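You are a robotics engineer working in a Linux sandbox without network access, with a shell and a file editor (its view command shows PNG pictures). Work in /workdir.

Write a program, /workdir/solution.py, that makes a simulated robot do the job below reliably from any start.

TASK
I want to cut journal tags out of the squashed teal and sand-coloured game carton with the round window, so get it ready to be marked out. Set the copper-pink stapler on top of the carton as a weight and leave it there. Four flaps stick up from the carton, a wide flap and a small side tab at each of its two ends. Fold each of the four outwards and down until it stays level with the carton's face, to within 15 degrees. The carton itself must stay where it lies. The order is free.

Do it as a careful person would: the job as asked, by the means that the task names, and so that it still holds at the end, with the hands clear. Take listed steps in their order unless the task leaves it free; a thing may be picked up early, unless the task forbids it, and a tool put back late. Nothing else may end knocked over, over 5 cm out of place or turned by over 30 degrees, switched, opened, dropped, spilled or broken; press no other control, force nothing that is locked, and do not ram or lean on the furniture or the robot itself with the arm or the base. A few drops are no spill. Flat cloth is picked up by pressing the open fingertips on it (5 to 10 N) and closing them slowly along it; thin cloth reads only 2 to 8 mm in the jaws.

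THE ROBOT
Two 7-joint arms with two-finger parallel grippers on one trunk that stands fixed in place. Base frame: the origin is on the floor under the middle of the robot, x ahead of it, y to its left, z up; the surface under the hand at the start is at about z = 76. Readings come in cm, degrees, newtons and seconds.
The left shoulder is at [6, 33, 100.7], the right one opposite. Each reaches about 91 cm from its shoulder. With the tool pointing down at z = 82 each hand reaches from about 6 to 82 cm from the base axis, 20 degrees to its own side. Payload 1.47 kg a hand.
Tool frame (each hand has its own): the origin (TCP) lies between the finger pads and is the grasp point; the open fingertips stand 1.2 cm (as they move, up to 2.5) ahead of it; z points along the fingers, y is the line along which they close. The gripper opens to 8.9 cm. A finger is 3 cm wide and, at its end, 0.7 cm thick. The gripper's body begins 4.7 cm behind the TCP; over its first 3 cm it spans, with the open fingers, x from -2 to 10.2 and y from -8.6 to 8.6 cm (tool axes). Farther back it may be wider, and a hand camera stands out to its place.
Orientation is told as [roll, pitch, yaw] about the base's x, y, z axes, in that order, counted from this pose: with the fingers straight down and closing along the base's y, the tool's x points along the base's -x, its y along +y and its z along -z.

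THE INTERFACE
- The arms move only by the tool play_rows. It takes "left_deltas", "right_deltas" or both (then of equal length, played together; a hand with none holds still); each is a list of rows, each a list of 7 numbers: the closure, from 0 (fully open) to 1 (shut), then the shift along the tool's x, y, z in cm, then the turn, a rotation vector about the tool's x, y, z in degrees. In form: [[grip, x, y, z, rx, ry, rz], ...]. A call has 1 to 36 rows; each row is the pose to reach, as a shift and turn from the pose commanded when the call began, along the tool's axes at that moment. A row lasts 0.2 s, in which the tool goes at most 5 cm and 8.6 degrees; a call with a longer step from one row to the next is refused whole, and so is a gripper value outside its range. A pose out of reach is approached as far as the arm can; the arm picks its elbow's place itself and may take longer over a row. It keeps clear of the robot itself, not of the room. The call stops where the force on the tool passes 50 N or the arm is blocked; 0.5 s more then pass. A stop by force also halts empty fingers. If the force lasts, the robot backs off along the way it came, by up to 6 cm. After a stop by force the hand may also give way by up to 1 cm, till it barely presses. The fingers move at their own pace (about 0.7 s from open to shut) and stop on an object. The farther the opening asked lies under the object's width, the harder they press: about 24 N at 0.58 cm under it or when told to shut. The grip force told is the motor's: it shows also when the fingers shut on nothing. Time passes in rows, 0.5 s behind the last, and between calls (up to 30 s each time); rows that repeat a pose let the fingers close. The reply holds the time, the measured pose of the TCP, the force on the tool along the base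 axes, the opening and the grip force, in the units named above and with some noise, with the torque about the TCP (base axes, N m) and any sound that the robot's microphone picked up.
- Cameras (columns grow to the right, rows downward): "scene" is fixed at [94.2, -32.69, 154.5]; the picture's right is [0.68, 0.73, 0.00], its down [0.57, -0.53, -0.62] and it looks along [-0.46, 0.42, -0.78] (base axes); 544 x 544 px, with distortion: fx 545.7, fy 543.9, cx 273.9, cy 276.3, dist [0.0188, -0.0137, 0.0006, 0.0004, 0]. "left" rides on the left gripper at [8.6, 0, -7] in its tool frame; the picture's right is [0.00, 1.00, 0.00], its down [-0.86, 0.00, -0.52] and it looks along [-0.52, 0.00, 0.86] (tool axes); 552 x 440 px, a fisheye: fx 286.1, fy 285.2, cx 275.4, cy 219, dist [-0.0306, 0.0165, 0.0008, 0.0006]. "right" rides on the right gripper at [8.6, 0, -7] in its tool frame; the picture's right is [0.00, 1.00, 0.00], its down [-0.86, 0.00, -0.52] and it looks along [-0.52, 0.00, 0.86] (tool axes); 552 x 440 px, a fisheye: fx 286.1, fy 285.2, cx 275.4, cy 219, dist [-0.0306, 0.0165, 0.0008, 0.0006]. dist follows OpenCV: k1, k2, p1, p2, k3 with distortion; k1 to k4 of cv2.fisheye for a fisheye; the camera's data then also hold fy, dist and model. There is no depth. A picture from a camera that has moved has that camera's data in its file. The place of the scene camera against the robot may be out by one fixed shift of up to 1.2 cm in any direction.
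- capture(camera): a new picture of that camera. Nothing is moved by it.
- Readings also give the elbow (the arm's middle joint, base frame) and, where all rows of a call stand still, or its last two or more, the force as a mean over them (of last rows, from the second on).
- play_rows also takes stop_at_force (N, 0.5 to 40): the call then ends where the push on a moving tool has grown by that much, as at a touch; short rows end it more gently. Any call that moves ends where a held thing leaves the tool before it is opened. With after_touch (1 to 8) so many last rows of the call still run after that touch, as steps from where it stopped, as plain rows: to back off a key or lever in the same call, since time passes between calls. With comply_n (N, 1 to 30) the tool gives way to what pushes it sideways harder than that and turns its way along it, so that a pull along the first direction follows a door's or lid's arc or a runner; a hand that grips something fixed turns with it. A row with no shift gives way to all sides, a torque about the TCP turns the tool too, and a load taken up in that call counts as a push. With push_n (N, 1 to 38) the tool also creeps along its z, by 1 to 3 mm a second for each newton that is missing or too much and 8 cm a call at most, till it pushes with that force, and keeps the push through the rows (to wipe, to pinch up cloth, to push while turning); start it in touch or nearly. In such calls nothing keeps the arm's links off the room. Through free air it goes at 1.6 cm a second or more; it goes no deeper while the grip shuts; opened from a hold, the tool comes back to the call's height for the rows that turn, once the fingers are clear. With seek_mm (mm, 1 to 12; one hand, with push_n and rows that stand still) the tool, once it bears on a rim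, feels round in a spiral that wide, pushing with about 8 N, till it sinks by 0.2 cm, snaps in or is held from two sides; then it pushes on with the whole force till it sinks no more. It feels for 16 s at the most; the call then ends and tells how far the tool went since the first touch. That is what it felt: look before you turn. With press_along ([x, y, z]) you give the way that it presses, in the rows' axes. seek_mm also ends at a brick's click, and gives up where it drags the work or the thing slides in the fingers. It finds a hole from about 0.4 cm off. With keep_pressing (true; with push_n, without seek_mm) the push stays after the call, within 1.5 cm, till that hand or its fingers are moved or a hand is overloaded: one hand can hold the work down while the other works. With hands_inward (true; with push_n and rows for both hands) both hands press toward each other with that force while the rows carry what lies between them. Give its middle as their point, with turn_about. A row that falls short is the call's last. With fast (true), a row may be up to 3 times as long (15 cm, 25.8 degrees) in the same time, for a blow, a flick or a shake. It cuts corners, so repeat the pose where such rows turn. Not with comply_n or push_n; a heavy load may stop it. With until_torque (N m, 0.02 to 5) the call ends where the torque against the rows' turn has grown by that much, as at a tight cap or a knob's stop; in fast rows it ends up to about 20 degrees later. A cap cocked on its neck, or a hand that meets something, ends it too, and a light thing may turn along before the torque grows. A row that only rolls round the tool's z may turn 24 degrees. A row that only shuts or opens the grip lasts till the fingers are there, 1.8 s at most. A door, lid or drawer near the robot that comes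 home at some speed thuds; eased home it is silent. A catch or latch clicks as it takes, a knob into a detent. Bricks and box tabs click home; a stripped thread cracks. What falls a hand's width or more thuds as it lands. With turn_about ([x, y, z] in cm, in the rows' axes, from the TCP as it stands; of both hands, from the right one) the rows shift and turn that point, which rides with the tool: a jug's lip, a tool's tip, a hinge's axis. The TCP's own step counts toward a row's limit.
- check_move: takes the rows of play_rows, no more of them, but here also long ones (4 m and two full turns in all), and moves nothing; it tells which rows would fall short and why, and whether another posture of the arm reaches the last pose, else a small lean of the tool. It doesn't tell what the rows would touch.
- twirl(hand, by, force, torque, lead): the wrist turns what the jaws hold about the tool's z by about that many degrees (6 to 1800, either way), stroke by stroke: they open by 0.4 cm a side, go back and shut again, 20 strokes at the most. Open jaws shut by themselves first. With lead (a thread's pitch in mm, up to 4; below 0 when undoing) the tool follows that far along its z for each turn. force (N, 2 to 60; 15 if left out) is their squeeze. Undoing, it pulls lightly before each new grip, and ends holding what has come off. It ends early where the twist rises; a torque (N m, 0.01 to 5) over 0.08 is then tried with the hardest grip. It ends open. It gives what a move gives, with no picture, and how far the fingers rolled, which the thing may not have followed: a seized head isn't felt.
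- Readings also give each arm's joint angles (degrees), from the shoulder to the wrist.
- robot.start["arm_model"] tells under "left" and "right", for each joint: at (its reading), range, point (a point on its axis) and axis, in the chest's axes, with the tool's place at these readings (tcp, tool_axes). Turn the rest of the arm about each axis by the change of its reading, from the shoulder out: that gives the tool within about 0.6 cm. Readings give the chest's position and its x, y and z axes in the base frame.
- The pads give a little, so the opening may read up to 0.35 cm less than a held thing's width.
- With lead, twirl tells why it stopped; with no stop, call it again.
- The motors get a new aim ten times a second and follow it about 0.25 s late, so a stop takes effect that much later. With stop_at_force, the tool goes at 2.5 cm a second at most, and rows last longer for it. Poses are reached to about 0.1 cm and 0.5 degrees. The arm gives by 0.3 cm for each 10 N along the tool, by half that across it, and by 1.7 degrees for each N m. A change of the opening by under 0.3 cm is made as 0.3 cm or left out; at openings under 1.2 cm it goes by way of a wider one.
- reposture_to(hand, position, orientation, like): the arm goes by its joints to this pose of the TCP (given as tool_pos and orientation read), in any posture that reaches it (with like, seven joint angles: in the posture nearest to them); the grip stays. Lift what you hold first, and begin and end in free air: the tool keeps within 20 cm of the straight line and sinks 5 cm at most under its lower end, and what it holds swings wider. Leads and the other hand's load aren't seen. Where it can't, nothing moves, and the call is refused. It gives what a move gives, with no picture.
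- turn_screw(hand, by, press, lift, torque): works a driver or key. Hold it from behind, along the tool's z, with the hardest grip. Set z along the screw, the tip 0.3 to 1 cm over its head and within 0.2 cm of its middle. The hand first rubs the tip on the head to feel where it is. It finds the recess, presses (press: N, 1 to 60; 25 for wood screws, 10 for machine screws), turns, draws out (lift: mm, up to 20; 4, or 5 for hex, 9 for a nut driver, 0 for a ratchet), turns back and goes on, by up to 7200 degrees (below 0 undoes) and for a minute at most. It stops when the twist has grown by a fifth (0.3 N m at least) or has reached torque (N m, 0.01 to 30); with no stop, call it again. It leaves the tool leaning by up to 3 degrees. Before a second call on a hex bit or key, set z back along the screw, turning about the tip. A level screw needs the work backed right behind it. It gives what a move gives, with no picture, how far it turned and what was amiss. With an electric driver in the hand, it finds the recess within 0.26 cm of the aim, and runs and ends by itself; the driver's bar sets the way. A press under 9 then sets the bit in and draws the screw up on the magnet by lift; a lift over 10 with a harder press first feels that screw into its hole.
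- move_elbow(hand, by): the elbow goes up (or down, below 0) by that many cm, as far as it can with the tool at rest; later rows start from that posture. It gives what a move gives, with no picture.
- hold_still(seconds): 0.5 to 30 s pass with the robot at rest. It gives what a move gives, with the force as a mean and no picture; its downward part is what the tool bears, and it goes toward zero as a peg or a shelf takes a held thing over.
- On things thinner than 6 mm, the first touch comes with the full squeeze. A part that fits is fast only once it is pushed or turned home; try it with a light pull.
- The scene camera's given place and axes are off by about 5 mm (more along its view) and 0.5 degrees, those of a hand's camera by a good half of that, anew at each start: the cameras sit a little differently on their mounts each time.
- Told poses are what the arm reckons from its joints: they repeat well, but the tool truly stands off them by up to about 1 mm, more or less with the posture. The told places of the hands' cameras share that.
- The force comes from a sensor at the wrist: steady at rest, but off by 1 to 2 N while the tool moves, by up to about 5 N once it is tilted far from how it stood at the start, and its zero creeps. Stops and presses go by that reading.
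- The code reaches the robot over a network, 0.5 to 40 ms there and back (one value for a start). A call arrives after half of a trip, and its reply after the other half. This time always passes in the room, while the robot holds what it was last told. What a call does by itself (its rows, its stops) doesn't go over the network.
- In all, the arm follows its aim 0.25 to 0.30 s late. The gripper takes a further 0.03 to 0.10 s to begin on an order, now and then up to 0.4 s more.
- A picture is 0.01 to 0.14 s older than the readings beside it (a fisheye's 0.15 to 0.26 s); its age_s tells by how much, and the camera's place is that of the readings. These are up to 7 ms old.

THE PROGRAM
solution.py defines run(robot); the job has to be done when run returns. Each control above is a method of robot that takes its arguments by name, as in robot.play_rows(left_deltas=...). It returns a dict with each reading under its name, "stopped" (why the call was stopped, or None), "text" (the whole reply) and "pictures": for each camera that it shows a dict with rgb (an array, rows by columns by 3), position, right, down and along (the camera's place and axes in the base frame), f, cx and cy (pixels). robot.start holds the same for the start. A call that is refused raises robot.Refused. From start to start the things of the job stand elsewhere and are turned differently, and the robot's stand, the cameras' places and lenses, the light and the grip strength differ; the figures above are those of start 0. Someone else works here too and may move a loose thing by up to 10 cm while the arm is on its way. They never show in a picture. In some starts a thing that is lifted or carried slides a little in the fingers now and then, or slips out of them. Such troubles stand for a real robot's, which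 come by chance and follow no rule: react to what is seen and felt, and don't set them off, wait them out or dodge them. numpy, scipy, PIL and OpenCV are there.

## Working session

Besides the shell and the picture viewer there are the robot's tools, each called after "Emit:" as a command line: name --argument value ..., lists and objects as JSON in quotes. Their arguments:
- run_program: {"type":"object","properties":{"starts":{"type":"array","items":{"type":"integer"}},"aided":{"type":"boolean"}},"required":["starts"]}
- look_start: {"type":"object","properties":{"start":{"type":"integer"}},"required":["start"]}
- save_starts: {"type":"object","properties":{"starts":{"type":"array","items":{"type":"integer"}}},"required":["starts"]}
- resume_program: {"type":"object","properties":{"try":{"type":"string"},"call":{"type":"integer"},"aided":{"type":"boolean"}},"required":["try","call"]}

Start 0 reads:
time_s: 0.0
left_tool_pos: [41.77, 20.0, 107.24]
left_orientation: [0.0, 0.0, 0.0]
left_wrist_force: [0.0, 0.0, 0.0]
left_moment: [0.0, 0.0, 0.0]
left_finger_gap: 8.88
left_grasp_force: 0.0
left_joint angles: [38.0, -19.9, -14.9, 118.8, -5.1, 80.5, -155.2]
left_elbow: [2.69, 37.29, 130.0]
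right_tool_pos: [43.34, -16.27, 107.49]
right_orientation: [0.0, -0.1, 0.0]
right_wrist_force: [0.0, 0.0, 0.0]
right_moment: [0.0, 0.0, 0.0]
right_finger_gap: 8.88
right_grasp_force: 0.0
right_joint angles: [85.0, -23.3, -49.6, 112.8, -17.7, 83.0, -139.9]
right_elbow: [9.2, -41.79, 129.0]
chest position: [-0.01, -0.0, 100.69]
chest axes: [[1.0, -0.0002, 0.0], [0.0002, 1.0, 0.0], [0.0, 0.0, 1.0]]
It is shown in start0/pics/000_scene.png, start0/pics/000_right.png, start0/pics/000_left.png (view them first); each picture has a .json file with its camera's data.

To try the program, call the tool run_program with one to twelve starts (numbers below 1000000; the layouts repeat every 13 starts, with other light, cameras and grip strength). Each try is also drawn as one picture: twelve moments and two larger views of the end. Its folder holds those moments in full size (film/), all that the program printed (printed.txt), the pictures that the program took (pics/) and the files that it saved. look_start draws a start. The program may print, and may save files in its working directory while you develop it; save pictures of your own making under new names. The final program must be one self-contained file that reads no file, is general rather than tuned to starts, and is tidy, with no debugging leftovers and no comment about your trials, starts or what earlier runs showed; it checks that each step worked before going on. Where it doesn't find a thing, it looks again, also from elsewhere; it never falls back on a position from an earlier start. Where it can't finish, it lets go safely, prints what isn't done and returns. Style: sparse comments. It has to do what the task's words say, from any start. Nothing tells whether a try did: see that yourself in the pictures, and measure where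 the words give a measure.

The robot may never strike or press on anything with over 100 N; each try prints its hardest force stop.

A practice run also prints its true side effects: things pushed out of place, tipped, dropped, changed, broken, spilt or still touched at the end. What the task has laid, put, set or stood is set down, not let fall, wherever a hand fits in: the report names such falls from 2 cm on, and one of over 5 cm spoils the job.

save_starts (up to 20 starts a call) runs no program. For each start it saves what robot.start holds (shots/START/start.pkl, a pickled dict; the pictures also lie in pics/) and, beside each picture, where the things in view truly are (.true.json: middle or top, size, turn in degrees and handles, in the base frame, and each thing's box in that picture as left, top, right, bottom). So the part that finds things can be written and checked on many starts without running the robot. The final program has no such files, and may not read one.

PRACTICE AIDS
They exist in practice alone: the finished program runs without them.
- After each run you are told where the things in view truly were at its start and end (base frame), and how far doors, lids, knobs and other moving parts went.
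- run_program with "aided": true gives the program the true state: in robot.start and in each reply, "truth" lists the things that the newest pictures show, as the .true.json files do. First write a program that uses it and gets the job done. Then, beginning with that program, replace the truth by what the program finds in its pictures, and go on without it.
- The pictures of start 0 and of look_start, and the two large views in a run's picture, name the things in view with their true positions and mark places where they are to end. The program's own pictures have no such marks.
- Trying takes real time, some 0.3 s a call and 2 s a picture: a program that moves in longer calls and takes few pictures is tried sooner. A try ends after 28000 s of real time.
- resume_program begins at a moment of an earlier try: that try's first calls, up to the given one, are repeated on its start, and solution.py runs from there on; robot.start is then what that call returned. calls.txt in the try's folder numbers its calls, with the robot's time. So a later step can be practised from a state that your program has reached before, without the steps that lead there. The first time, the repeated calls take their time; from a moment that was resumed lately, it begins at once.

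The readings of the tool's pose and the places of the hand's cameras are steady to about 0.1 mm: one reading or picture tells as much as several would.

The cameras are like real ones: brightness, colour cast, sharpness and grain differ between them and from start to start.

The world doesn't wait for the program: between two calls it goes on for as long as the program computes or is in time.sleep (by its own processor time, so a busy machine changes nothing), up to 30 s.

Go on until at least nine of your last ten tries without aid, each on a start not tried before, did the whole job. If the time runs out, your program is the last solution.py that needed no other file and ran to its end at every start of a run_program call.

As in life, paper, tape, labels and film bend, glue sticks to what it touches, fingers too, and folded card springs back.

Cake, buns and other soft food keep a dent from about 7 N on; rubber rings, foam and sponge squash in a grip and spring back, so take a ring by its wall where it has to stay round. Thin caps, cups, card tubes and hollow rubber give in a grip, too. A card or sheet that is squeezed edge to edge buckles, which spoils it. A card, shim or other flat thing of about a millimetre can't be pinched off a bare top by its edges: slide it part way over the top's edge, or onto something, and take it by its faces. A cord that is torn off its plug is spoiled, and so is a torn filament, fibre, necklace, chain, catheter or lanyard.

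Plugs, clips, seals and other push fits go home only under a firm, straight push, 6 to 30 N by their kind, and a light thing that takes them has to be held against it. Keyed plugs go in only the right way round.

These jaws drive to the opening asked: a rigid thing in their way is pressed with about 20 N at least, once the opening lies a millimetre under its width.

```bash
cd /workdir; ls -laR . | head -50; cat start0/pics/*.json; nproc; free -g; python3 -V
```

```text
.:
total 16
drwxr-xr-x  4 agent agent 4096 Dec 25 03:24 .
drwxr-xr-x 22 root  root  4096 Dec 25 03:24 ..
drwxr-xr-x  2 agent agent 4096 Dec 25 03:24 pics
drwxr-xr-x  3 agent agent 4096 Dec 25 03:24 start0

./pics:
total 8
drwxr-xr-x 2 agent agent 4096 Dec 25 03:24 .
drwxr-xr-x 4 agent agent 4096 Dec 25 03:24 ..

./start0:
total 12
drwxr-xr-x 3 agent agent 4096 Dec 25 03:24 .
drwxr-xr-x 4 agent agent 4096 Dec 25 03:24 ..
drwxr-xr-x 2 agent agent 4096 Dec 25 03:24 pics

./start0/pics:
total 1188
drwxr-xr-x 2 agent agent   4096 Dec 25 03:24 .
drwxr-xr-x 3 agent agent   4096 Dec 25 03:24 ..
-rw-r--r-- 1 agent agent    268 Jan  1  1970 000_left.json
-rw-r--r-- 1 agent agent 334572 Jan  1  1970 000_left.png
-rw-r--r-- 1 agent agent    270 Jan  1  1970 000_right.json
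-rw-r--r-- 1 agent agent 401371 Jan  1  1970 000_right.png
-rw-r--r-- 1 agent agent    271 Jan  1  1970 000_scene.json
-rw-r--r-- 1 agent agent 456462 Jan  1  1970 000_scene.png
{"position": [33.14, 19.9, 114.23], "right": [0.0017, 1.0, 0.0007], "down": [0.8549, -0.0019, 0.5187], "along": [0.5187, -0.0004, -0.8549], "f": 286.1, "cx": 275.4, "cy": 219.0, "fy": 285.2, "dist": [-0.0306, 0.0165, 0.0008, 0.0006], "model": "fisheye", "age_s": 0.24}{"position": [34.66, -16.28, 114.48], "right": [0.0018, 1.0, 0.0001], "down": [0.8543, -0.0016, 0.5198], "along": [0.5198, -0.0009, -0.8543], "f": 286.1, "cx": 275.4, "cy": 219.0, "fy": 285.2, "dist": [-0.0306, 0.0165, 0.0008, 0.0006], "model": "fisheye", "age_s": 0.17}{"position": [94.2, -32.69, 154.5], "right": [0.6809, 0.7323, 0.0], "down": [0.5729, -0.5327, -0.623], "along": [-0.4562, 0.4242, -0.7822], "f": 545.7, "cx": 273.9, "cy": 276.3, "fy": 543.9, "dist": [0.0188, -0.0137, 0.0006, 0.0004, 0], "model": "radial", "age_s": 0.041}2
               total        used        free      shared  buff/cache   available
Mem:               3           0           3           0           0           3
Swap:              0           0           0
Python 3.13.15
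```

View /workdir/start0/pics/000_scene.png

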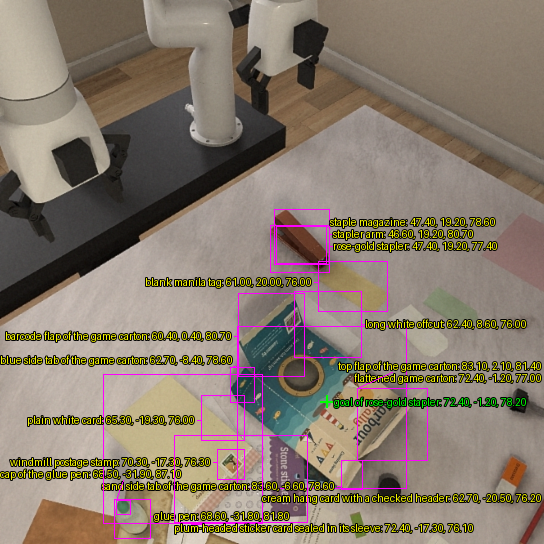

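View /workdir/start0/pics/000_right.png

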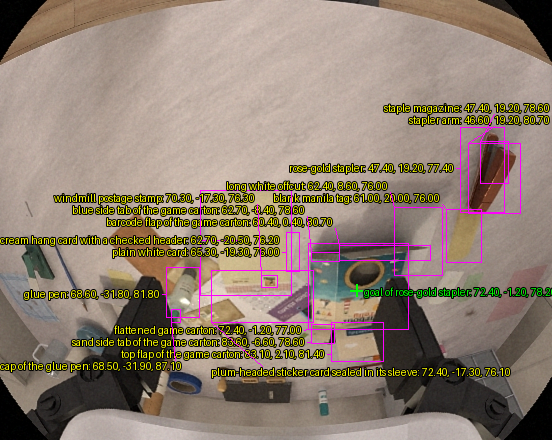

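View /workdir/start0/pics/000_left.png

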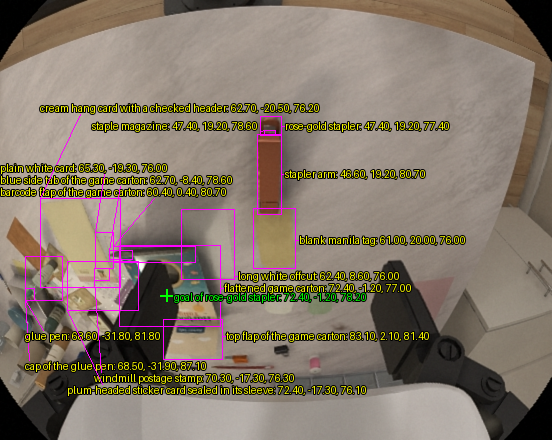

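Emit:
save_starts --starts '[0,1,2,3,4,5,6,7,8,9,10,11,12]'

```text
shots/0: start.pkl, pics/000_scene.true.json, pics/000_right.true.json, pics/000_left.true.json
shots/1: start.pkl, pics/000_scene.true.json, pics/000_right.true.json, pics/000_left.true.json
shots/2: start.pkl, pics/000_scene.true.json, pics/000_right.true.json, pics/000_left.true.json
shots/3: start.pkl, pics/000_scene.true.json, pics/000_right.true.json, pics/000_left.true.json
shots/4: start.pkl, pics/000_scene.true.json, pics/000_right.true.json, pics/000_left.true.json
shots/5: start.pkl, pics/000_scene.true.json, pics/000_right.true.json, pics/000_left.true.json
shots/6: start.pkl, pics/000_scene.true.json, pics/000_right.true.json, pics/000_left.true.json
shots/7: start.pkl, pics/000_scene.true.json, pics/000_right.true.json, pics/000_left.true.json
shots/8: start.pkl, pics/000_scene.true.json, pics/000_right.true.json, pics/000_left.true.json
shots/9: start.pkl, pics/000_scene.true.json, pics/000_right.true.json, pics/000_left.true.json
shots/10: start.pkl, pics/000_scene.true.json, pics/000_right.true.json, pics/000_left.true.json
shots/11: start.pkl, pics/000_scene.true.json, pics/000_right.true.json, pics/000_left.true.json
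shots/12: start.pkl, pics/000_scene.true.json, pics/000_right.true.json, pics/000_left.true.json
```

```bash
cd /workdir; ls -R shots/0; cat shots/0/pics/000_scene.true.json; python3 -c "
import pickle
s=pickle.load(open('shots/0/start.pkl','rb'))
for k,v in s.items():
    if k=='pictures':
        for c,p in v.items(): print(c,{a:(b.shape if hasattr(b,'shape') else b) for a,b in p.items()})
    else: print(k,v)
"; pip list 2>/dev/null
```

```text
shots/0:
pics
start.pkl

shots/0/pics:
000_left.json
000_left.png
000_left.true.json
000_right.json
000_right.png
000_right.true.json
000_scene.json
000_scene.png
000_scene.true.json
{"time_s": 0.0, "things": [{"name": "rose-gold stapler", "centre": [47.4, 19.2, 77.4], "size": [14.0, 2.8, 2.9], "yaw": 179.0, "tilt": 0, "foot_top_z": [76.0, 78.9], "box": [270, 225, 329, 272]}, {"name": "flattened game carton", "centre": [72.4, -1.2, 77.0], "size": [18.5, 21.9, 2.0], "yaw": -90.0, "tilt": 0, "foot_top_z": [76.0, 78.0], "box": [237, 326, 406, 488]}, {"name": "barcode flap of the game carton", "centre": [60.4, 0.4, 80.7], "moves": "turns", "axis": [-0.11, 0.99, -0.01], "pivot": [62.2, 0.4, 77.8], "now": 70.0, "shut_open": [-5.0, 150.0], "box": [238, 293, 304, 376]}, {"name": "blue side tab of the game carton", "centre": [62.7, -8.4, 78.6], "moves": "turns", "axis": [-0.17, 0.93, 0.34], "pivot": [63.2, -8.1, 77.1], "now": 70.0, "shut_open": [-5.0, 150.0], "box": [230, 367, 254, 402]}, {"name": "top flap of the game carton", "centre": [83.1, 2.1, 81.4], "moves": "turns", "axis": [0.07, -1.0, 0.01], "pivot": [82.2, 2.0, 77.8], "now": 70.0, "shut_open": [-5.0, 150.0], "box": [357, 388, 427, 460]}, {"name": "sand side tab of the game carton", "centre": [83.6, -6.6, 78.6], "moves": "turns", "axis": [0.17, -0.93, -0.34], "pivot": [83.0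, -6.2, 77.1], "now": 70.0, "shut_open": [-5.0, 150.0], "box": [341, 460, 362, 489]}, {"name": "stapler arm", "centre": [46.6, 19.2, 80.7], "moves": "turns", "axis": [-0.01, -1.0, 0.0], "pivot": [53.2, 19.1, 78.4], "now": -0.0, "shut_open": [0.0, 7.0], "box": [274, 209, 329, 264]}, {"name": "staple magazine", "centre": [47.4, 19.2, 78.6], "moves": "turns", "axis": [-0.01, -1.0, 0.0], "pivot": [53.2, 19.1, 78.4], "now": -0.0, "shut_open": [0.0, 4.0], "box": [276, 226, 326, 263]}, {"name": "cap of the glue pen", "centre": [68.5, -31.9, 87.1], "size": [1.4, 1.4, 1.9], "yaw": -116.0, "tilt": 1, "foot_top_z": [86.2, 88.1], "box": [116, 500, 130, 514]}, {"name": "blank manila tag", "centre": [61.0, 20.0, 76.0], "size": [6.0, 12.0, 0.0], "yaw": -84.0, "tilt": 0, "foot_top_z": [76.0, 76.0], "box": [318, 261, 387, 311]}, {"name": "cream hang card with a checked header", "centre": [62.7, -20.5, 76.2], "size": [12.5, 20.9, 0.0], "yaw": -85.0, "tilt": 1, "foot_top_z": [76.0, 76.4], "box": [103, 374, 262, 523]}, {"name": "plain white card", "centre": [65.3, -19.3, 76.0], "size": [12.4, 12.2, 0.0], "yaw": -97.0, "tilt": 0, "foot_top_z": [76.0, 76.1], "box": [201, 395, 244, 440]}, {"name": "long white offcut", "centre": [62.4, 8.6, 76.0], "size": [7.7, 15.1, 0.0], "yaw": -89.0, "tilt": 0, "foot_top_z": [76.0, 76.0], "box": [294, 291, 361, 357]}, {"name": "glue pen", "centre": [68.6, -31.8, 81.8], "size": [3.6, 2.9, 11.4], "yaw": -116.0, "tilt": 1, "foot_top_z": [76.1, 87.5], "box": [114, 499, 150, 538]}, {"name": "windmill postage stamp", "centre": [70.3, -17.3, 76.3], "size": [3.0, 3.0, 0.0], "yaw": -86.0, "tilt": 1, "foot_top_z": [76.3, 76.4], "box": [217, 449, 244, 479]}, {"name": "plum-headed sticker card sealed in its sleeve", "centre": [72.4, -17.3, 76.1], "size": [18.1, 11.4, 0.1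], "yaw": -132.0, "tilt": 0, "foot_top_z": [76.0, 76.2], "box": [174, 435, 307, 522]}]}stopped None
text time_s: 0.0
left_tool_pos: [41.77, 20.0, 107.24]
left_orientation: [0.0, 0.0, 0.0]
left_wrist_force: [0.0, 0.0, 0.0]
left_moment: [0.0, 0.0, 0.0]
left_finger_gap: 8.88
left_grasp_force: 0.0
left_joint angles: [38.0, -19.9, -14.9, 118.8, -5.1, 80.5, -155.2]
left_elbow: [2.69, 37.29, 130.0]
right_tool_pos: [43.34, -16.27, 107.49]
right_orientation: [0.0, -0.1, 0.0]
right_wrist_force: [0.0, 0.0, 0.0]
right_moment: [0.0, 0.0, 0.0]
right_finger_gap: 8.88
right_grasp_force: 0.0
right_joint angles: [85.0, -23.3, -49.6, 112.8, -17.7, 83.0, -139.9]
right_elbow: [9.2, -41.79, 129.0]
chest position: [-0.01, -0.0, 100.69]
chest axes: [[1.0, -0.0002, 0.0], [0.0002, 1.0, 0.0], [0.0, 0.0, 1.0]]
time_s 0.0
left_tool_pos [41.77, 20.0, 107.24]
left_orientation [0.0, 0.0, 0.0]
left_wrist_force [0.0, 0.0, 0.0]
left_moment [0.0, 0.0, 0.0]
left_finger_gap 8.88
left_grasp_force 0.0
left_joint angles [38.0, -19.9, -14.9, 118.8, -5.1, 80.5, -155.2]
left_elbow [2.69, 37.29, 130.0]
right_tool_pos [43.34, -16.27, 107.49]
right_orientation [0.0, -0.1, 0.0]
right_wrist_force [0.0, 0.0, 0.0]
right_moment [0.0, 0.0, 0.0]
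right_finger_gap 8.88
right_grasp_force 0.0
right_joint angles [85.0, -23.3, -49.6, 112.8, -17.7, 83.0, -139.9]
right_elbow [9.2, -41.79, 129.0]
chest position [-0.01, -0.0, 100.69]
chest axes [[1.0, -0.0002, 0.0], [0.0002, 1.0, 0.0], [0.0, 0.0, 1.0]]
scene {'position': (3,), 'right': (3,), 'down': (3,), 'along': (3,), 'f': 545.7, 'cx': 273.9, 'cy': 276.3, 'fy': 543.9, 'dist': (5,), 'model': 'radial', 'age_s': 0.041, 'rgb': (544, 544, 3)}
right {'position': (3,), 'right': (3,), 'down': (3,), 'along': (3,), 'f': 286.1, 'cx': 275.4, 'cy': 219.0, 'fy': 285.2, 'dist': (4,), 'model': 'fisheye', 'age_s': 0.17, 'rgb': (440, 552, 3)}
left {'position': (3,), 'right': (3,), 'down': (3,), 'along': (3,), 'f': 286.1, 'cx': 275.4, 'cy': 219.0, 'fy': 285.2, 'dist': (4,), 'model': 'fisheye', 'age_s': 0.24, 'rgb': (440, 552, 3)}
arm_model {'left': {'at': [37.97, -19.88, -14.86, 118.81, -5.09, 80.48, -155.22], 'range': [[-175.0, 175.0], [-116.0, 118.0], [-175.0, 175.0], [-3.0, 181.0], [-175.0, 175.0], [-95.0, 178.0], [-175.0, 175.0]], 'point': [[6.0, 33.0, 0.0], [6.0, 33.0, 0.0], [-1.85, 39.13, 27.55], [2.74, 37.26, 29.28], [34.85, 23.17, 31.23], [34.85, 23.17, 31.23], [41.75, 19.99, 21.53]], 'axis': [[0.0, 0.0, -1.0], [0.6153, 0.7883, 0.0], [0.268, -0.2092, -0.9404], [0.4046, 0.9103, -0.0872], [-0.8953, 0.4137, 0.1653], [0.4195, 0.9077, 0.0004], [-0.0003, -0.0003, 1.0]], 'slides': [False, False, False, False, False, False, False], 'tcp': [41.75, 19.99, 6.55], 'tool_axes': [[-1.0, 0.0004, -0.0003], [0.0004, 1.0, 0.0003], [0.0003, 0.0003, -1.0]]}, 'right': {'at': [85.0, -23.27, -49.6, 112.83, -17.71, 83.03, -139.95], 'range': [[-175.0, 175.0], [-116.0, 118.0], [-175.0, 175.0], [-3.0, 181.0], [-175.0, 175.0], [-95.0, 178.0], [-175.0, 175.0]], 'point': [[6.0, -33.0, 0.0], [6.0, -33.0, 0.0],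 [4.99, -44.53, 26.92], [9.25, -41.76, 28.26], [37.48, -21.13, 31.47], [37.48, -21.13, 31.47], [43.32, -16.25, 21.77]], 'axis': [[0.0, 0.0, 1.0], [-0.9962, 0.0871, 0.0], [-0.0344, -0.3935, 0.9187], [-0.5847, 0.7534, 0.3008], [0.7604, 0.6382, -0.1205], [-0.643, 0.7659, -0.0013], [0.0015, -0.0004, -1.0]], 'slides': [False, False, False, False, False, False, False], 'tcp': [43.34, -16.26, 6.79], 'tool_axes': [[-1.0, 0.0006, -0.0015], [0.0006, 1.0, -0.0004], [0.0015, -0.0004, -1.0]]}}
```

```bash
cd /workdir; python3 -c "
import json,pickle
for i in range(13):
    s=pickle.load(open(f'shots/{i}/start.pkl','rb'))
    print('---',i,s['left_tool_pos'],s['right_tool_pos'],s['left_orientation'],s['right_orientation'],s['chest position'],s['chest axes'][0], s['pictures']['scene']['position'])
    seen={}
    for c in ['scene','left','right']:
        for t in json.load(open(f'shots/{i}/pics/000_{c}.true.json'))['things']:
            seen[t['name']]=t
    for n,t in seen.items():
        t=dict(t);t.pop('box');t.pop('name')
        if 'carton' in n or n=='rose-gold stapler': print('  ',n,t)
    print('   others:',[(n,t['centre'],t.get('size')) for n,t in seen.items() if 'carton' not in n and 'stapl' not in n])
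"; python3 -c "
import cv2,scipy,numpy,PIL;print(cv2.__version__,scipy.__version__,numpy.__version__,PIL.__version__)
import matplotlib"
```

```text
--- 0 [41.77, 20.0, 107.24] [43.34, -16.27, 107.49] [0.0, 0.0, 0.0] [0.0, -0.1, 0.0] [-0.01, -0.0, 100.69] [1.0, -0.0002, 0.0] [ 94.2  -32.69 154.5 ]
   rose-gold stapler {'centre': [47.4, 19.2, 77.4], 'size': [14.0, 2.8, 2.9], 'yaw': 179.0, 'tilt': 0, 'foot_top_z': [76.0, 78.9]}
   flattened game carton {'centre': [72.4, -1.2, 77.0], 'size': [18.5, 21.9, 2.0], 'yaw': -90.0, 'tilt': 0, 'foot_top_z': [76.0, 78.0]}
   barcode flap of the game carton {'centre': [60.4, 0.4, 80.7], 'moves': 'turns', 'axis': [-0.11, 0.99, -0.01], 'pivot': [62.2, 0.4, 77.8], 'now': 70.0, 'shut_open': [-5.0, 150.0]}
   blue side tab of the game carton {'centre': [62.7, -8.4, 78.6], 'moves': 'turns', 'axis': [-0.17, 0.93, 0.34], 'pivot': [63.2, -8.1, 77.1], 'now': 70.0, 'shut_open': [-5.0, 150.0]}
   top flap of the game carton {'centre': [83.1, 2.1, 81.4], 'moves': 'turns', 'axis': [0.07, -1.0, 0.01], 'pivot': [82.2, 2.0, 77.8], 'now': 70.0, 'shut_open': [-5.0, 150.0]}
   sand side tab of the game carton {'centre': [83.6, -6.6, 78.6], 'moves': 'turns', 'axis': [0.17, -0.93, -0.34], 'pivot': [83.0, -6.2, 77.1], 'now': 70.0, 'shut_open': [-5.0, 150.0]}
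   others: [('cap of the glue pen', [68.5, -31.9, 87.1], [1.4, 1.4, 1.9]), ('blank manila tag', [61.0, 20.0, 76.0], [6.0, 12.0, 0.0]), ('cream hang card with a checked header', [62.7, -20.5, 76.2], [12.5, 20.9, 0.0]), ('plain white card', [65.3, -19.3, 76.0], [12.4, 12.2, 0.0]), ('long white offcut', [62.4, 8.6, 76.0], [7.7, 15.1, 0.0]), ('glue pen', [68.6, -31.8, 81.8], [3.6, 2.9, 11.4]), ('windmill postage stamp', [70.3, -17.3, 76.3], [3.0, 3.0, 0.0]), ('plum-headed sticker card sealed in its sleeve', [72.4, -17.3, 76.1], [18.1, 11.4, 0.1])]
--- 1 [42.91, 17.35, 104.59] [44.61, -24.12, 99.24] [0.0, 0.0, 0.0] [0.0, 0.0, 0.0] [0.01, 0.01, 100.7] [1.0, -0.0002, 0.0] [ 98.77  -9.9  156.23]
   rose-gold stapler {'centre': [47.0, -5.4, 77.4], 'size': [14.0, 2.8, 2.9], 'yaw': 171.0, 'tilt': 0, 'foot_top_z': [76.0, 78.9]}
   flattened game carton {'centre': [72.4, -1.2, 77.0], 'size': [18.5, 21.9, 2.0], 'yaw': -90.0, 'tilt': 0, 'foot_top_z': [76.0, 78.0]}
   barcode flap of the game carton {'centre': [60.4, 0.4, 80.7], 'moves': 'turns', 'axis': [-0.11, 0.99, -0.01], 'pivot': [62.2, 0.4, 77.8], 'now': 70.0, 'shut_open': [-5.0, 150.0]}
   blue side tab of the game carton {'centre': [62.7, -8.4, 78.6], 'moves': 'turns', 'axis': [-0.17, 0.93, 0.34], 'pivot': [63.2, -8.1, 77.1], 'now': 70.0, 'shut_open': [-5.0, 150.0]}
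4.12.0 1.16.1 2.3.5 12.3.0Traceback (most recent call last):
  File "<string>", line 11, in <module>
    t=dict(t);t.pop('box');t.pop('name')
              ~~~~~^^^^^^^
KeyError: 'box'
Traceback (most recent call last):
  File "<string>", line 3, in <module>
    import matplotlib
ModuleNotFoundError: No module named 'matplotlib'
```

```bash
cd /workdir; mkdir -p v; python3 -c "
import pickle,numpy as np
from PIL import Image
ims=[pickle.load(open(f'shots/{i}/start.pkl','rb'))['pictures']['scene']['rgb'] for i in range(13)]
print([i.shape for i in ims])
for k,idx in enumerate([range(0,6),range(6,12)]):
    W=Image.new('RGB',(544*3,544*2))
    for j,i in enumerate(idx): W.paste(Image.fromarray(ims[i]),(544*(j%3),544*(j//3)))
    W.save(f'v/scenes{k}.png')
Image.fromarray(ims[0][260:520,200:460]).resize((1040,1040),Image.BICUBIC).save('v/c0.png')
"
```

```text
[(544, 544, 3), (544, 544, 3), (544, 544, 3), (544, 544, 3), (544, 544, 3), (544, 544, 3), (544, 544, 3), (544, 544, 3), (544, 544, 3), (544, 544, 3), (544, 544, 3), (544, 544, 3), (544, 544, 3)]
```

```bash
cd /workdir; python3 -c "
import json,pickle
for i in range(13):
    s=pickle.load(open(f'shots/{i}/start.pkl','rb'))
    print('---',i,s['left_tool_pos'],s['right_tool_pos'],s['left_orientation'],s['right_orientation'],s['chest position'],s['chest axes'][0], s['pictures']['scene']['position'])
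    seen={}
    for c in ['scene','left','right']:
        for t in json.load(open(f'shots/{i}/pics/000_{c}.true.json'))['things']:
            seen[t['name']]=t
    for n,t in seen.items():
        if n in('flattened game carton','rose-gold stapler'): print('  ',n,t['centre'],t['yaw'],t['size'])
        elif 'carton' in n: print('      ',n[:9],t['pivot'],t['axis'],t['now'])
    if i<4: print('   others:',[(n[:14],t['centre']) for n,t in seen.items() if 'carton' not in n and 'stapl' not in n])
"
```

```text
--- 0 [41.77, 20.0, 107.24] [43.34, -16.27, 107.49] [0.0, 0.0, 0.0] [0.0, -0.1, 0.0] [-0.01, -0.0, 100.69] [1.0, -0.0002, 0.0] [ 94.2  -32.69 154.5 ]
   rose-gold stapler [47.4, 19.2, 77.4] 179.0 [14.0, 2.8, 2.9]
   flattened game carton [72.4, -1.2, 77.0] -90.0 [18.5, 21.9, 2.0]
       barcode f [62.2, 0.4, 77.8] [-0.11, 0.99, -0.01] 70.0
       blue side [63.2, -8.1, 77.1] [-0.17, 0.93, 0.34] 70.0
       top flap  [82.2, 2.0, 77.8] [0.07, -1.0, 0.01] 70.0
       sand side [83.0, -6.2, 77.1] [0.17, -0.93, -0.34] 70.0
   others: [('cap of the glu', [68.5, -31.9, 87.1]), ('blank manila t', [61.0, 20.0, 76.0]), ('cream hang car', [62.7, -20.5, 76.2]), ('plain white ca', [65.3, -19.3, 76.0]), ('long white off', [62.4, 8.6, 76.0]), ('glue pen', [68.6, -31.8, 81.8]), ('windmill posta', [70.3, -17.3, 76.3]), ('plum-headed st', [72.4, -17.3, 76.1])]
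--- 1 [42.91, 17.35, 104.59] [44.61, -24.12, 99.24] [0.0, 0.0, 0.0] [0.0, 0.0, 0.0] [0.01, 0.01, 100.7] [1.0, -0.0002, 0.0] [ 98.77  -9.9  156.23]
   rose-gold stapler [47.0, -5.4, 77.4] 171.0 [14.0, 2.8, 2.9]
   flattened game carton [72.4, -1.2, 77.0] -90.0 [18.5, 21.9, 2.0]
       barcode f [62.2, 0.4, 77.8] [-0.11, 0.99, -0.01] 70.0
       blue side [63.2, -8.1, 77.1] [-0.17, 0.93, 0.34] 70.0
       top flap  [82.2, 2.0, 77.8] [0.07, -1.0, 0.01] 70.0
       sand side [83.0, -6.2, 77.1] [0.17, -0.93, -0.34] 70.0
   others: [('cap of the glu', [68.5, -31.9, 87.1]), ('cream hang car', [62.7, -20.5, 76.2]), ('glue pen', [68.6, -31.8, 81.8]), ('plain white ca', [65.3, -19.3, 76.0]), ('blank manila t', [61.0, 20.0, 76.0]), ('aged tan card', [68.9, -31.5, 76.1]), ('brown kraft ca', [66.0, -38.9, 76.0]), ('windmill posta', [70.3, -17.3, 76.3])]
--- 2 [44.69, 12.06, 99.17] [60.22, -25.9, 97.94] [0.0, 0.0, 0.0] [0.0, 0.0, 0.0] [0.0, -0.01, 100.68] [1.0, -0.0002, 0.0] [106.64  36.82 135.63]
   rose-gold stapler [25.6, 10.8, 77.4] 61.0 [14.0, 2.8, 2.9]
   flattened game carton [67.4, -6.2, 77.0] -90.0 [18.5, 21.9, 2.0]
       barcode f [57.2, -4.6, 77.8] [-0.11, 0.99, -0.01] 70.0
       blue side [58.2, -13.1, 77.1] [-0.17, 0.93, 0.34] 70.0
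       top flap  [77.2, -3.0, 77.8] [0.07, -1.0, 0.01] 70.0
       sand side [78.0, -11.2, 77.1] [0.17, -0.93, -0.34] 70.0
   others: [('cap of the glu', [63.5, -36.9, 87.1]), ('glue pen', [63.6, -36.8, 81.8]), ('cream hang car', [57.7, -25.5, 76.2]), ('plain white ca', [60.3, -24.3, 76.0]), ('windmill posta', [65.3, -22.3, 76.3]), ('plum-headed st', [67.4, -22.3, 76.1]), ('aged tan card', [63.9, -36.5, 76.1]), ('thin torn stri', [69.2, -34.9, 76.0]), ('strip of tape ', [66.2, -37.7, 76.2]), ('blank manila t', [56.0, 15.0, 76.0])]
--- 3 [62.46, 22.44, 98.13] [43.79, -14.98, 102.48] [0.0, 0.0, 0.0] [0.1, 0.1, -0.1] [0.01, 0.02, 100.7] [1.0, -0.0002, 0.0] [ 85.44 -30.17 156.48]
   rose-gold stapler [35.7, 11.5, 77.4] 155.0 [14.0, 2.8, 2.9]
   flattened game carton [67.4, -1.2, 77.0] -90.0 [18.5, 21.9, 2.0]
       barcode f [57.2, 0.4, 77.8] [-0.11, 0.99, -0.01] 70.0
       blue side [58.2, -8.1, 77.1] [-0.17, 0.93, 0.34] 70.0
       top flap  [77.2, 2.0, 77.8] [0.07, -1.0, 0.01] 70.0
       sand side [78.0, -6.2, 77.1] [0.17, -0.93, -0.34] 70.0
   others: [('blank manila t', [56.0, 20.0, 76.0]), ('blank ivory ta', [70.0, 21.0, 76.0]), ('blank sage tag', [71.0, 29.0, 76.0]), ('long white off', [57.4, 8.6, 76.0]), ('cream hang car', [57.7, -20.5, 76.2]), ('cap of the glu', [63.5, -31.9, 87.1]), ('plain white ca', [60.3, -19.3, 76.0]), ('glue pen', [63.6, -31.8, 81.8]), ('binder clip', [90.0, 22.0, 76.8]), ('windmill posta', [65.3, -17.3, 76.3])]
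--- 4 [56.08, 30.83, 101.5] [37.86, -10.11, 106.46] [0.1, -0.1, 0.0] [0.0, 0.0, 0.0] [-0.01, -0.01, 100.7] [1.0, -0.0002, 0.0] [100.11 -24.88 144.01]
   rose-gold stapler [40.2, 21.8, 77.4] -65.0 [14.0, 2.8, 2.9]
   flattened game carton [67.4, 3.8, 77.0] -90.0 [18.5, 21.9, 2.0]
       barcode f [57.2, 5.4, 77.8] [-0.11, 0.99, -0.01] 70.0
       blue side [58.2, -3.1, 77.1] [-0.17, 0.93, 0.34] 70.0
       top flap  [77.2, 7.0, 77.8] [0.07, -1.0, 0.01] 70.0
       sand side [78.0, -1.2, 77.1] [0.17, -0.93, -0.34] 70.0
--- 5 [41.5, 20.49, 107.06] [45.73, -27.45, 98.74] [0.0, 0.0, 0.0] [0.0, 0.0, 0.0] [-0.01, 0.01, 100.71] [1.0, -0.0002, 0.0] [ 93.8  -33.04 150.33]
   rose-gold stapler [38.1, 0.4, 77.4] 26.0 [14.0, 2.8, 2.9]
   flattened game carton [67.4, -1.2, 77.0] -90.0 [18.5, 21.9, 2.0]
       barcode f [57.2, 0.4, 77.8] [-0.11, 0.99, -0.01] 70.0
       blue side [58.2, -8.1, 77.1] [-0.17, 0.93, 0.34] 70.0
       top flap  [77.2, 2.0, 77.8] [0.07, -1.0, 0.01] 70.0
       sand side [78.0, -6.2, 77.1] [0.17, -0.93, -0.34] 70.0
--- 6 [44.21, 13.68, 105.31] [39.68, -23.88, 105.32] [0.0, 0.0, -0.1] [-0.1, -0.1, -0.1] [-0.0, -0.01, 100.71] [1.0, -0.0002, 0.0] [114.36  -7.27 136.16]
   rose-gold stapler [35.6, -7.7, 77.4] 79.0 [14.0, 2.8, 2.9]
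   flattened game carton [67.4, -1.2, 77.0] -90.0 [18.5, 21.9, 2.0]
       barcode f [57.2, 0.4, 77.8] [-0.11, 0.99, -0.01] 70.0
       blue side [58.2, -8.1, 77.1] [-0.17, 0.93, 0.34] 70.0
       top flap  [77.2, 2.0, 77.8] [0.07, -1.0, 0.01] 70.0
       sand side [78.0, -6.2, 77.1] [0.17, -0.93, -0.34] 70.0
--- 7 [44.25, 13.6, 101.95] [41.89, -19.64, 102.49] [0.0, 0.0, 0.0] [0.1, -0.1, 0.0] [0.01, 0.01, 100.7] [1.0, -0.0002, 0.0] [ 65.29 -69.05 132.08]
   rose-gold stapler [39.5, 13.0, 77.4] 133.0 [14.0, 2.8, 2.9]
   flattened game carton [67.4, -1.2, 77.0] -90.0 [18.5, 21.9, 2.0]
       barcode f [57.2, 0.4, 77.8] [-0.11, 0.99, -0.01] 70.0
       blue side [58.2, -8.1, 77.1] [-0.17, 0.93, 0.34] 70.0
       top flap  [77.2, 2.0, 77.8] [0.07, -1.0, 0.01] 70.0
       sand side [78.0, -6.2, 77.1] [0.17, -0.93, -0.34] 70.0
--- 8 [42.98, 17.26, 107.41] [41.41, -20.71, 106.67] [0.0, 0.0, 0.0] [-0.1, 0.0, -0.1] [-0.01, -0.02, 100.71] [1.0, -0.0002, 0.0] [ 90.96 -50.01 145.26]
   rose-gold stapler [40.7, 7.7, 77.4] 29.0 [14.0, 2.8, 2.9]
   flattened game carton [72.4, -1.2, 77.0] -90.0 [18.5, 21.9, 2.0]
       barcode f [62.2, 0.4, 77.8] [-0.11, 0.99, -0.01] 70.0
       blue side [63.2, -8.1, 77.1] [-0.17, 0.93, 0.34] 70.0
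       top flap  [82.2, 2.0, 77.8] [0.07, -1.0, 0.01] 70.0
       sand side [83.0, -6.2, 77.1] [0.17, -0.93, -0.34] 70.0
--- 9 [43.33, 16.39, 101.69] [48.73, -25.29, 97.89] [-0.1, 0.0, 0.1] [-0.1, 0.0, -0.2] [-0.0, -0.01, 100.7] [1.0, -0.0002, 0.0] [101.84 -26.54 148.01]
   rose-gold stapler [30.5, -2.0, 77.4] 79.0 [14.0, 2.8, 2.9]
   flattened game carton [67.4, -1.2, 77.0] -90.0 [18.5, 21.9, 2.0]
       barcode f [57.2, 0.4, 77.8] [-0.11, 0.99, -0.01] 70.0
       blue side [58.2, -8.1, 77.1] [-0.17, 0.93, 0.34] 70.0
       top flap  [77.2, 2.0, 77.8] [0.07, -1.0, 0.01] 70.0
       sand side [78.0, -6.2, 77.1] [0.17, -0.93, -0.34] 70.0
--- 10 [60.03, 23.38, 97.88] [45.4, -24.51, 100.65] [0.0, -0.1, 0.0] [-0.1, 0.0, -0.1] [-0.01, -0.01, 100.7] [1.0, -0.0002, 0.0] [ 98.92   7.33 157.46]
   rose-gold stapler [28.3, 12.9, 77.4] -109.0 [14.0, 2.8, 2.9]
   flattened game carton [67.4, -1.2, 77.0] -90.0 [18.5, 21.9, 2.0]
       barcode f [57.2, 0.4, 77.8] [-0.11, 0.99, -0.01] 70.0
       blue side [58.2, -8.1, 77.1] [-0.17, 0.93, 0.34] 70.0
       top flap  [77.2, 2.0, 77.8] [0.07, -1.0, 0.01] 70.0
       sand side [78.0, -6.2, 77.1] [0.17, -0.93, -0.34] 70.0
--- 11 [44.76, 11.76, 97.88] [42.01, -19.39, 107.83] [0.0, 0.0, 0.0] [0.0, 0.0, 0.0] [-0.01, -0.0, 100.7] [1.0, -0.0002, 0.0] [ 99.27 -39.98 146.73]
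   rose-gold stapler [40.1, -9.9, 77.4] 158.0 [14.0, 2.8, 2.9]
   flattened game carton [72.4, -1.2, 77.0] -90.0 [18.5, 21.9, 2.0]
       barcode f [62.2, 0.4, 77.8] [-0.11, 0.99, -0.01] 70.0
       blue side [63.2, -8.1, 77.1] [-0.17, 0.93, 0.34] 70.0
       top flap  [82.2, 2.0, 77.8] [0.07, -1.0, 0.01] 70.0
       sand side [83.0, -6.2, 77.1] [0.17, -0.93, -0.34] 70.0
--- 12 [42.42, 18.4, 100.71] [42.42, -18.49, 102.39] [0.0, 0.1, 0.0] [0.0, 0.0, -0.1] [0.0, 0.0, 100.69] [1.0, -0.0002, 0.0] [ 91.68   4.33 161.68]
   rose-gold stapler [24.9, -6.7, 77.4] -114.0 [14.0, 2.8, 2.9]
   flattened game carton [67.4, -1.2, 77.0] -90.0 [18.5, 21.9, 2.0]
       barcode f [57.2, 0.4, 77.8] [-0.11, 0.99, -0.01] 70.0
       blue side [58.2, -8.1, 77.1] [-0.17, 0.93, 0.34] 70.0
       top flap  [77.2, 2.0, 77.8] [0.07, -1.0, 0.01] 70.0
       sand side [78.0, -6.2, 77.1] [0.17, -0.93, -0.34] 70.0
```

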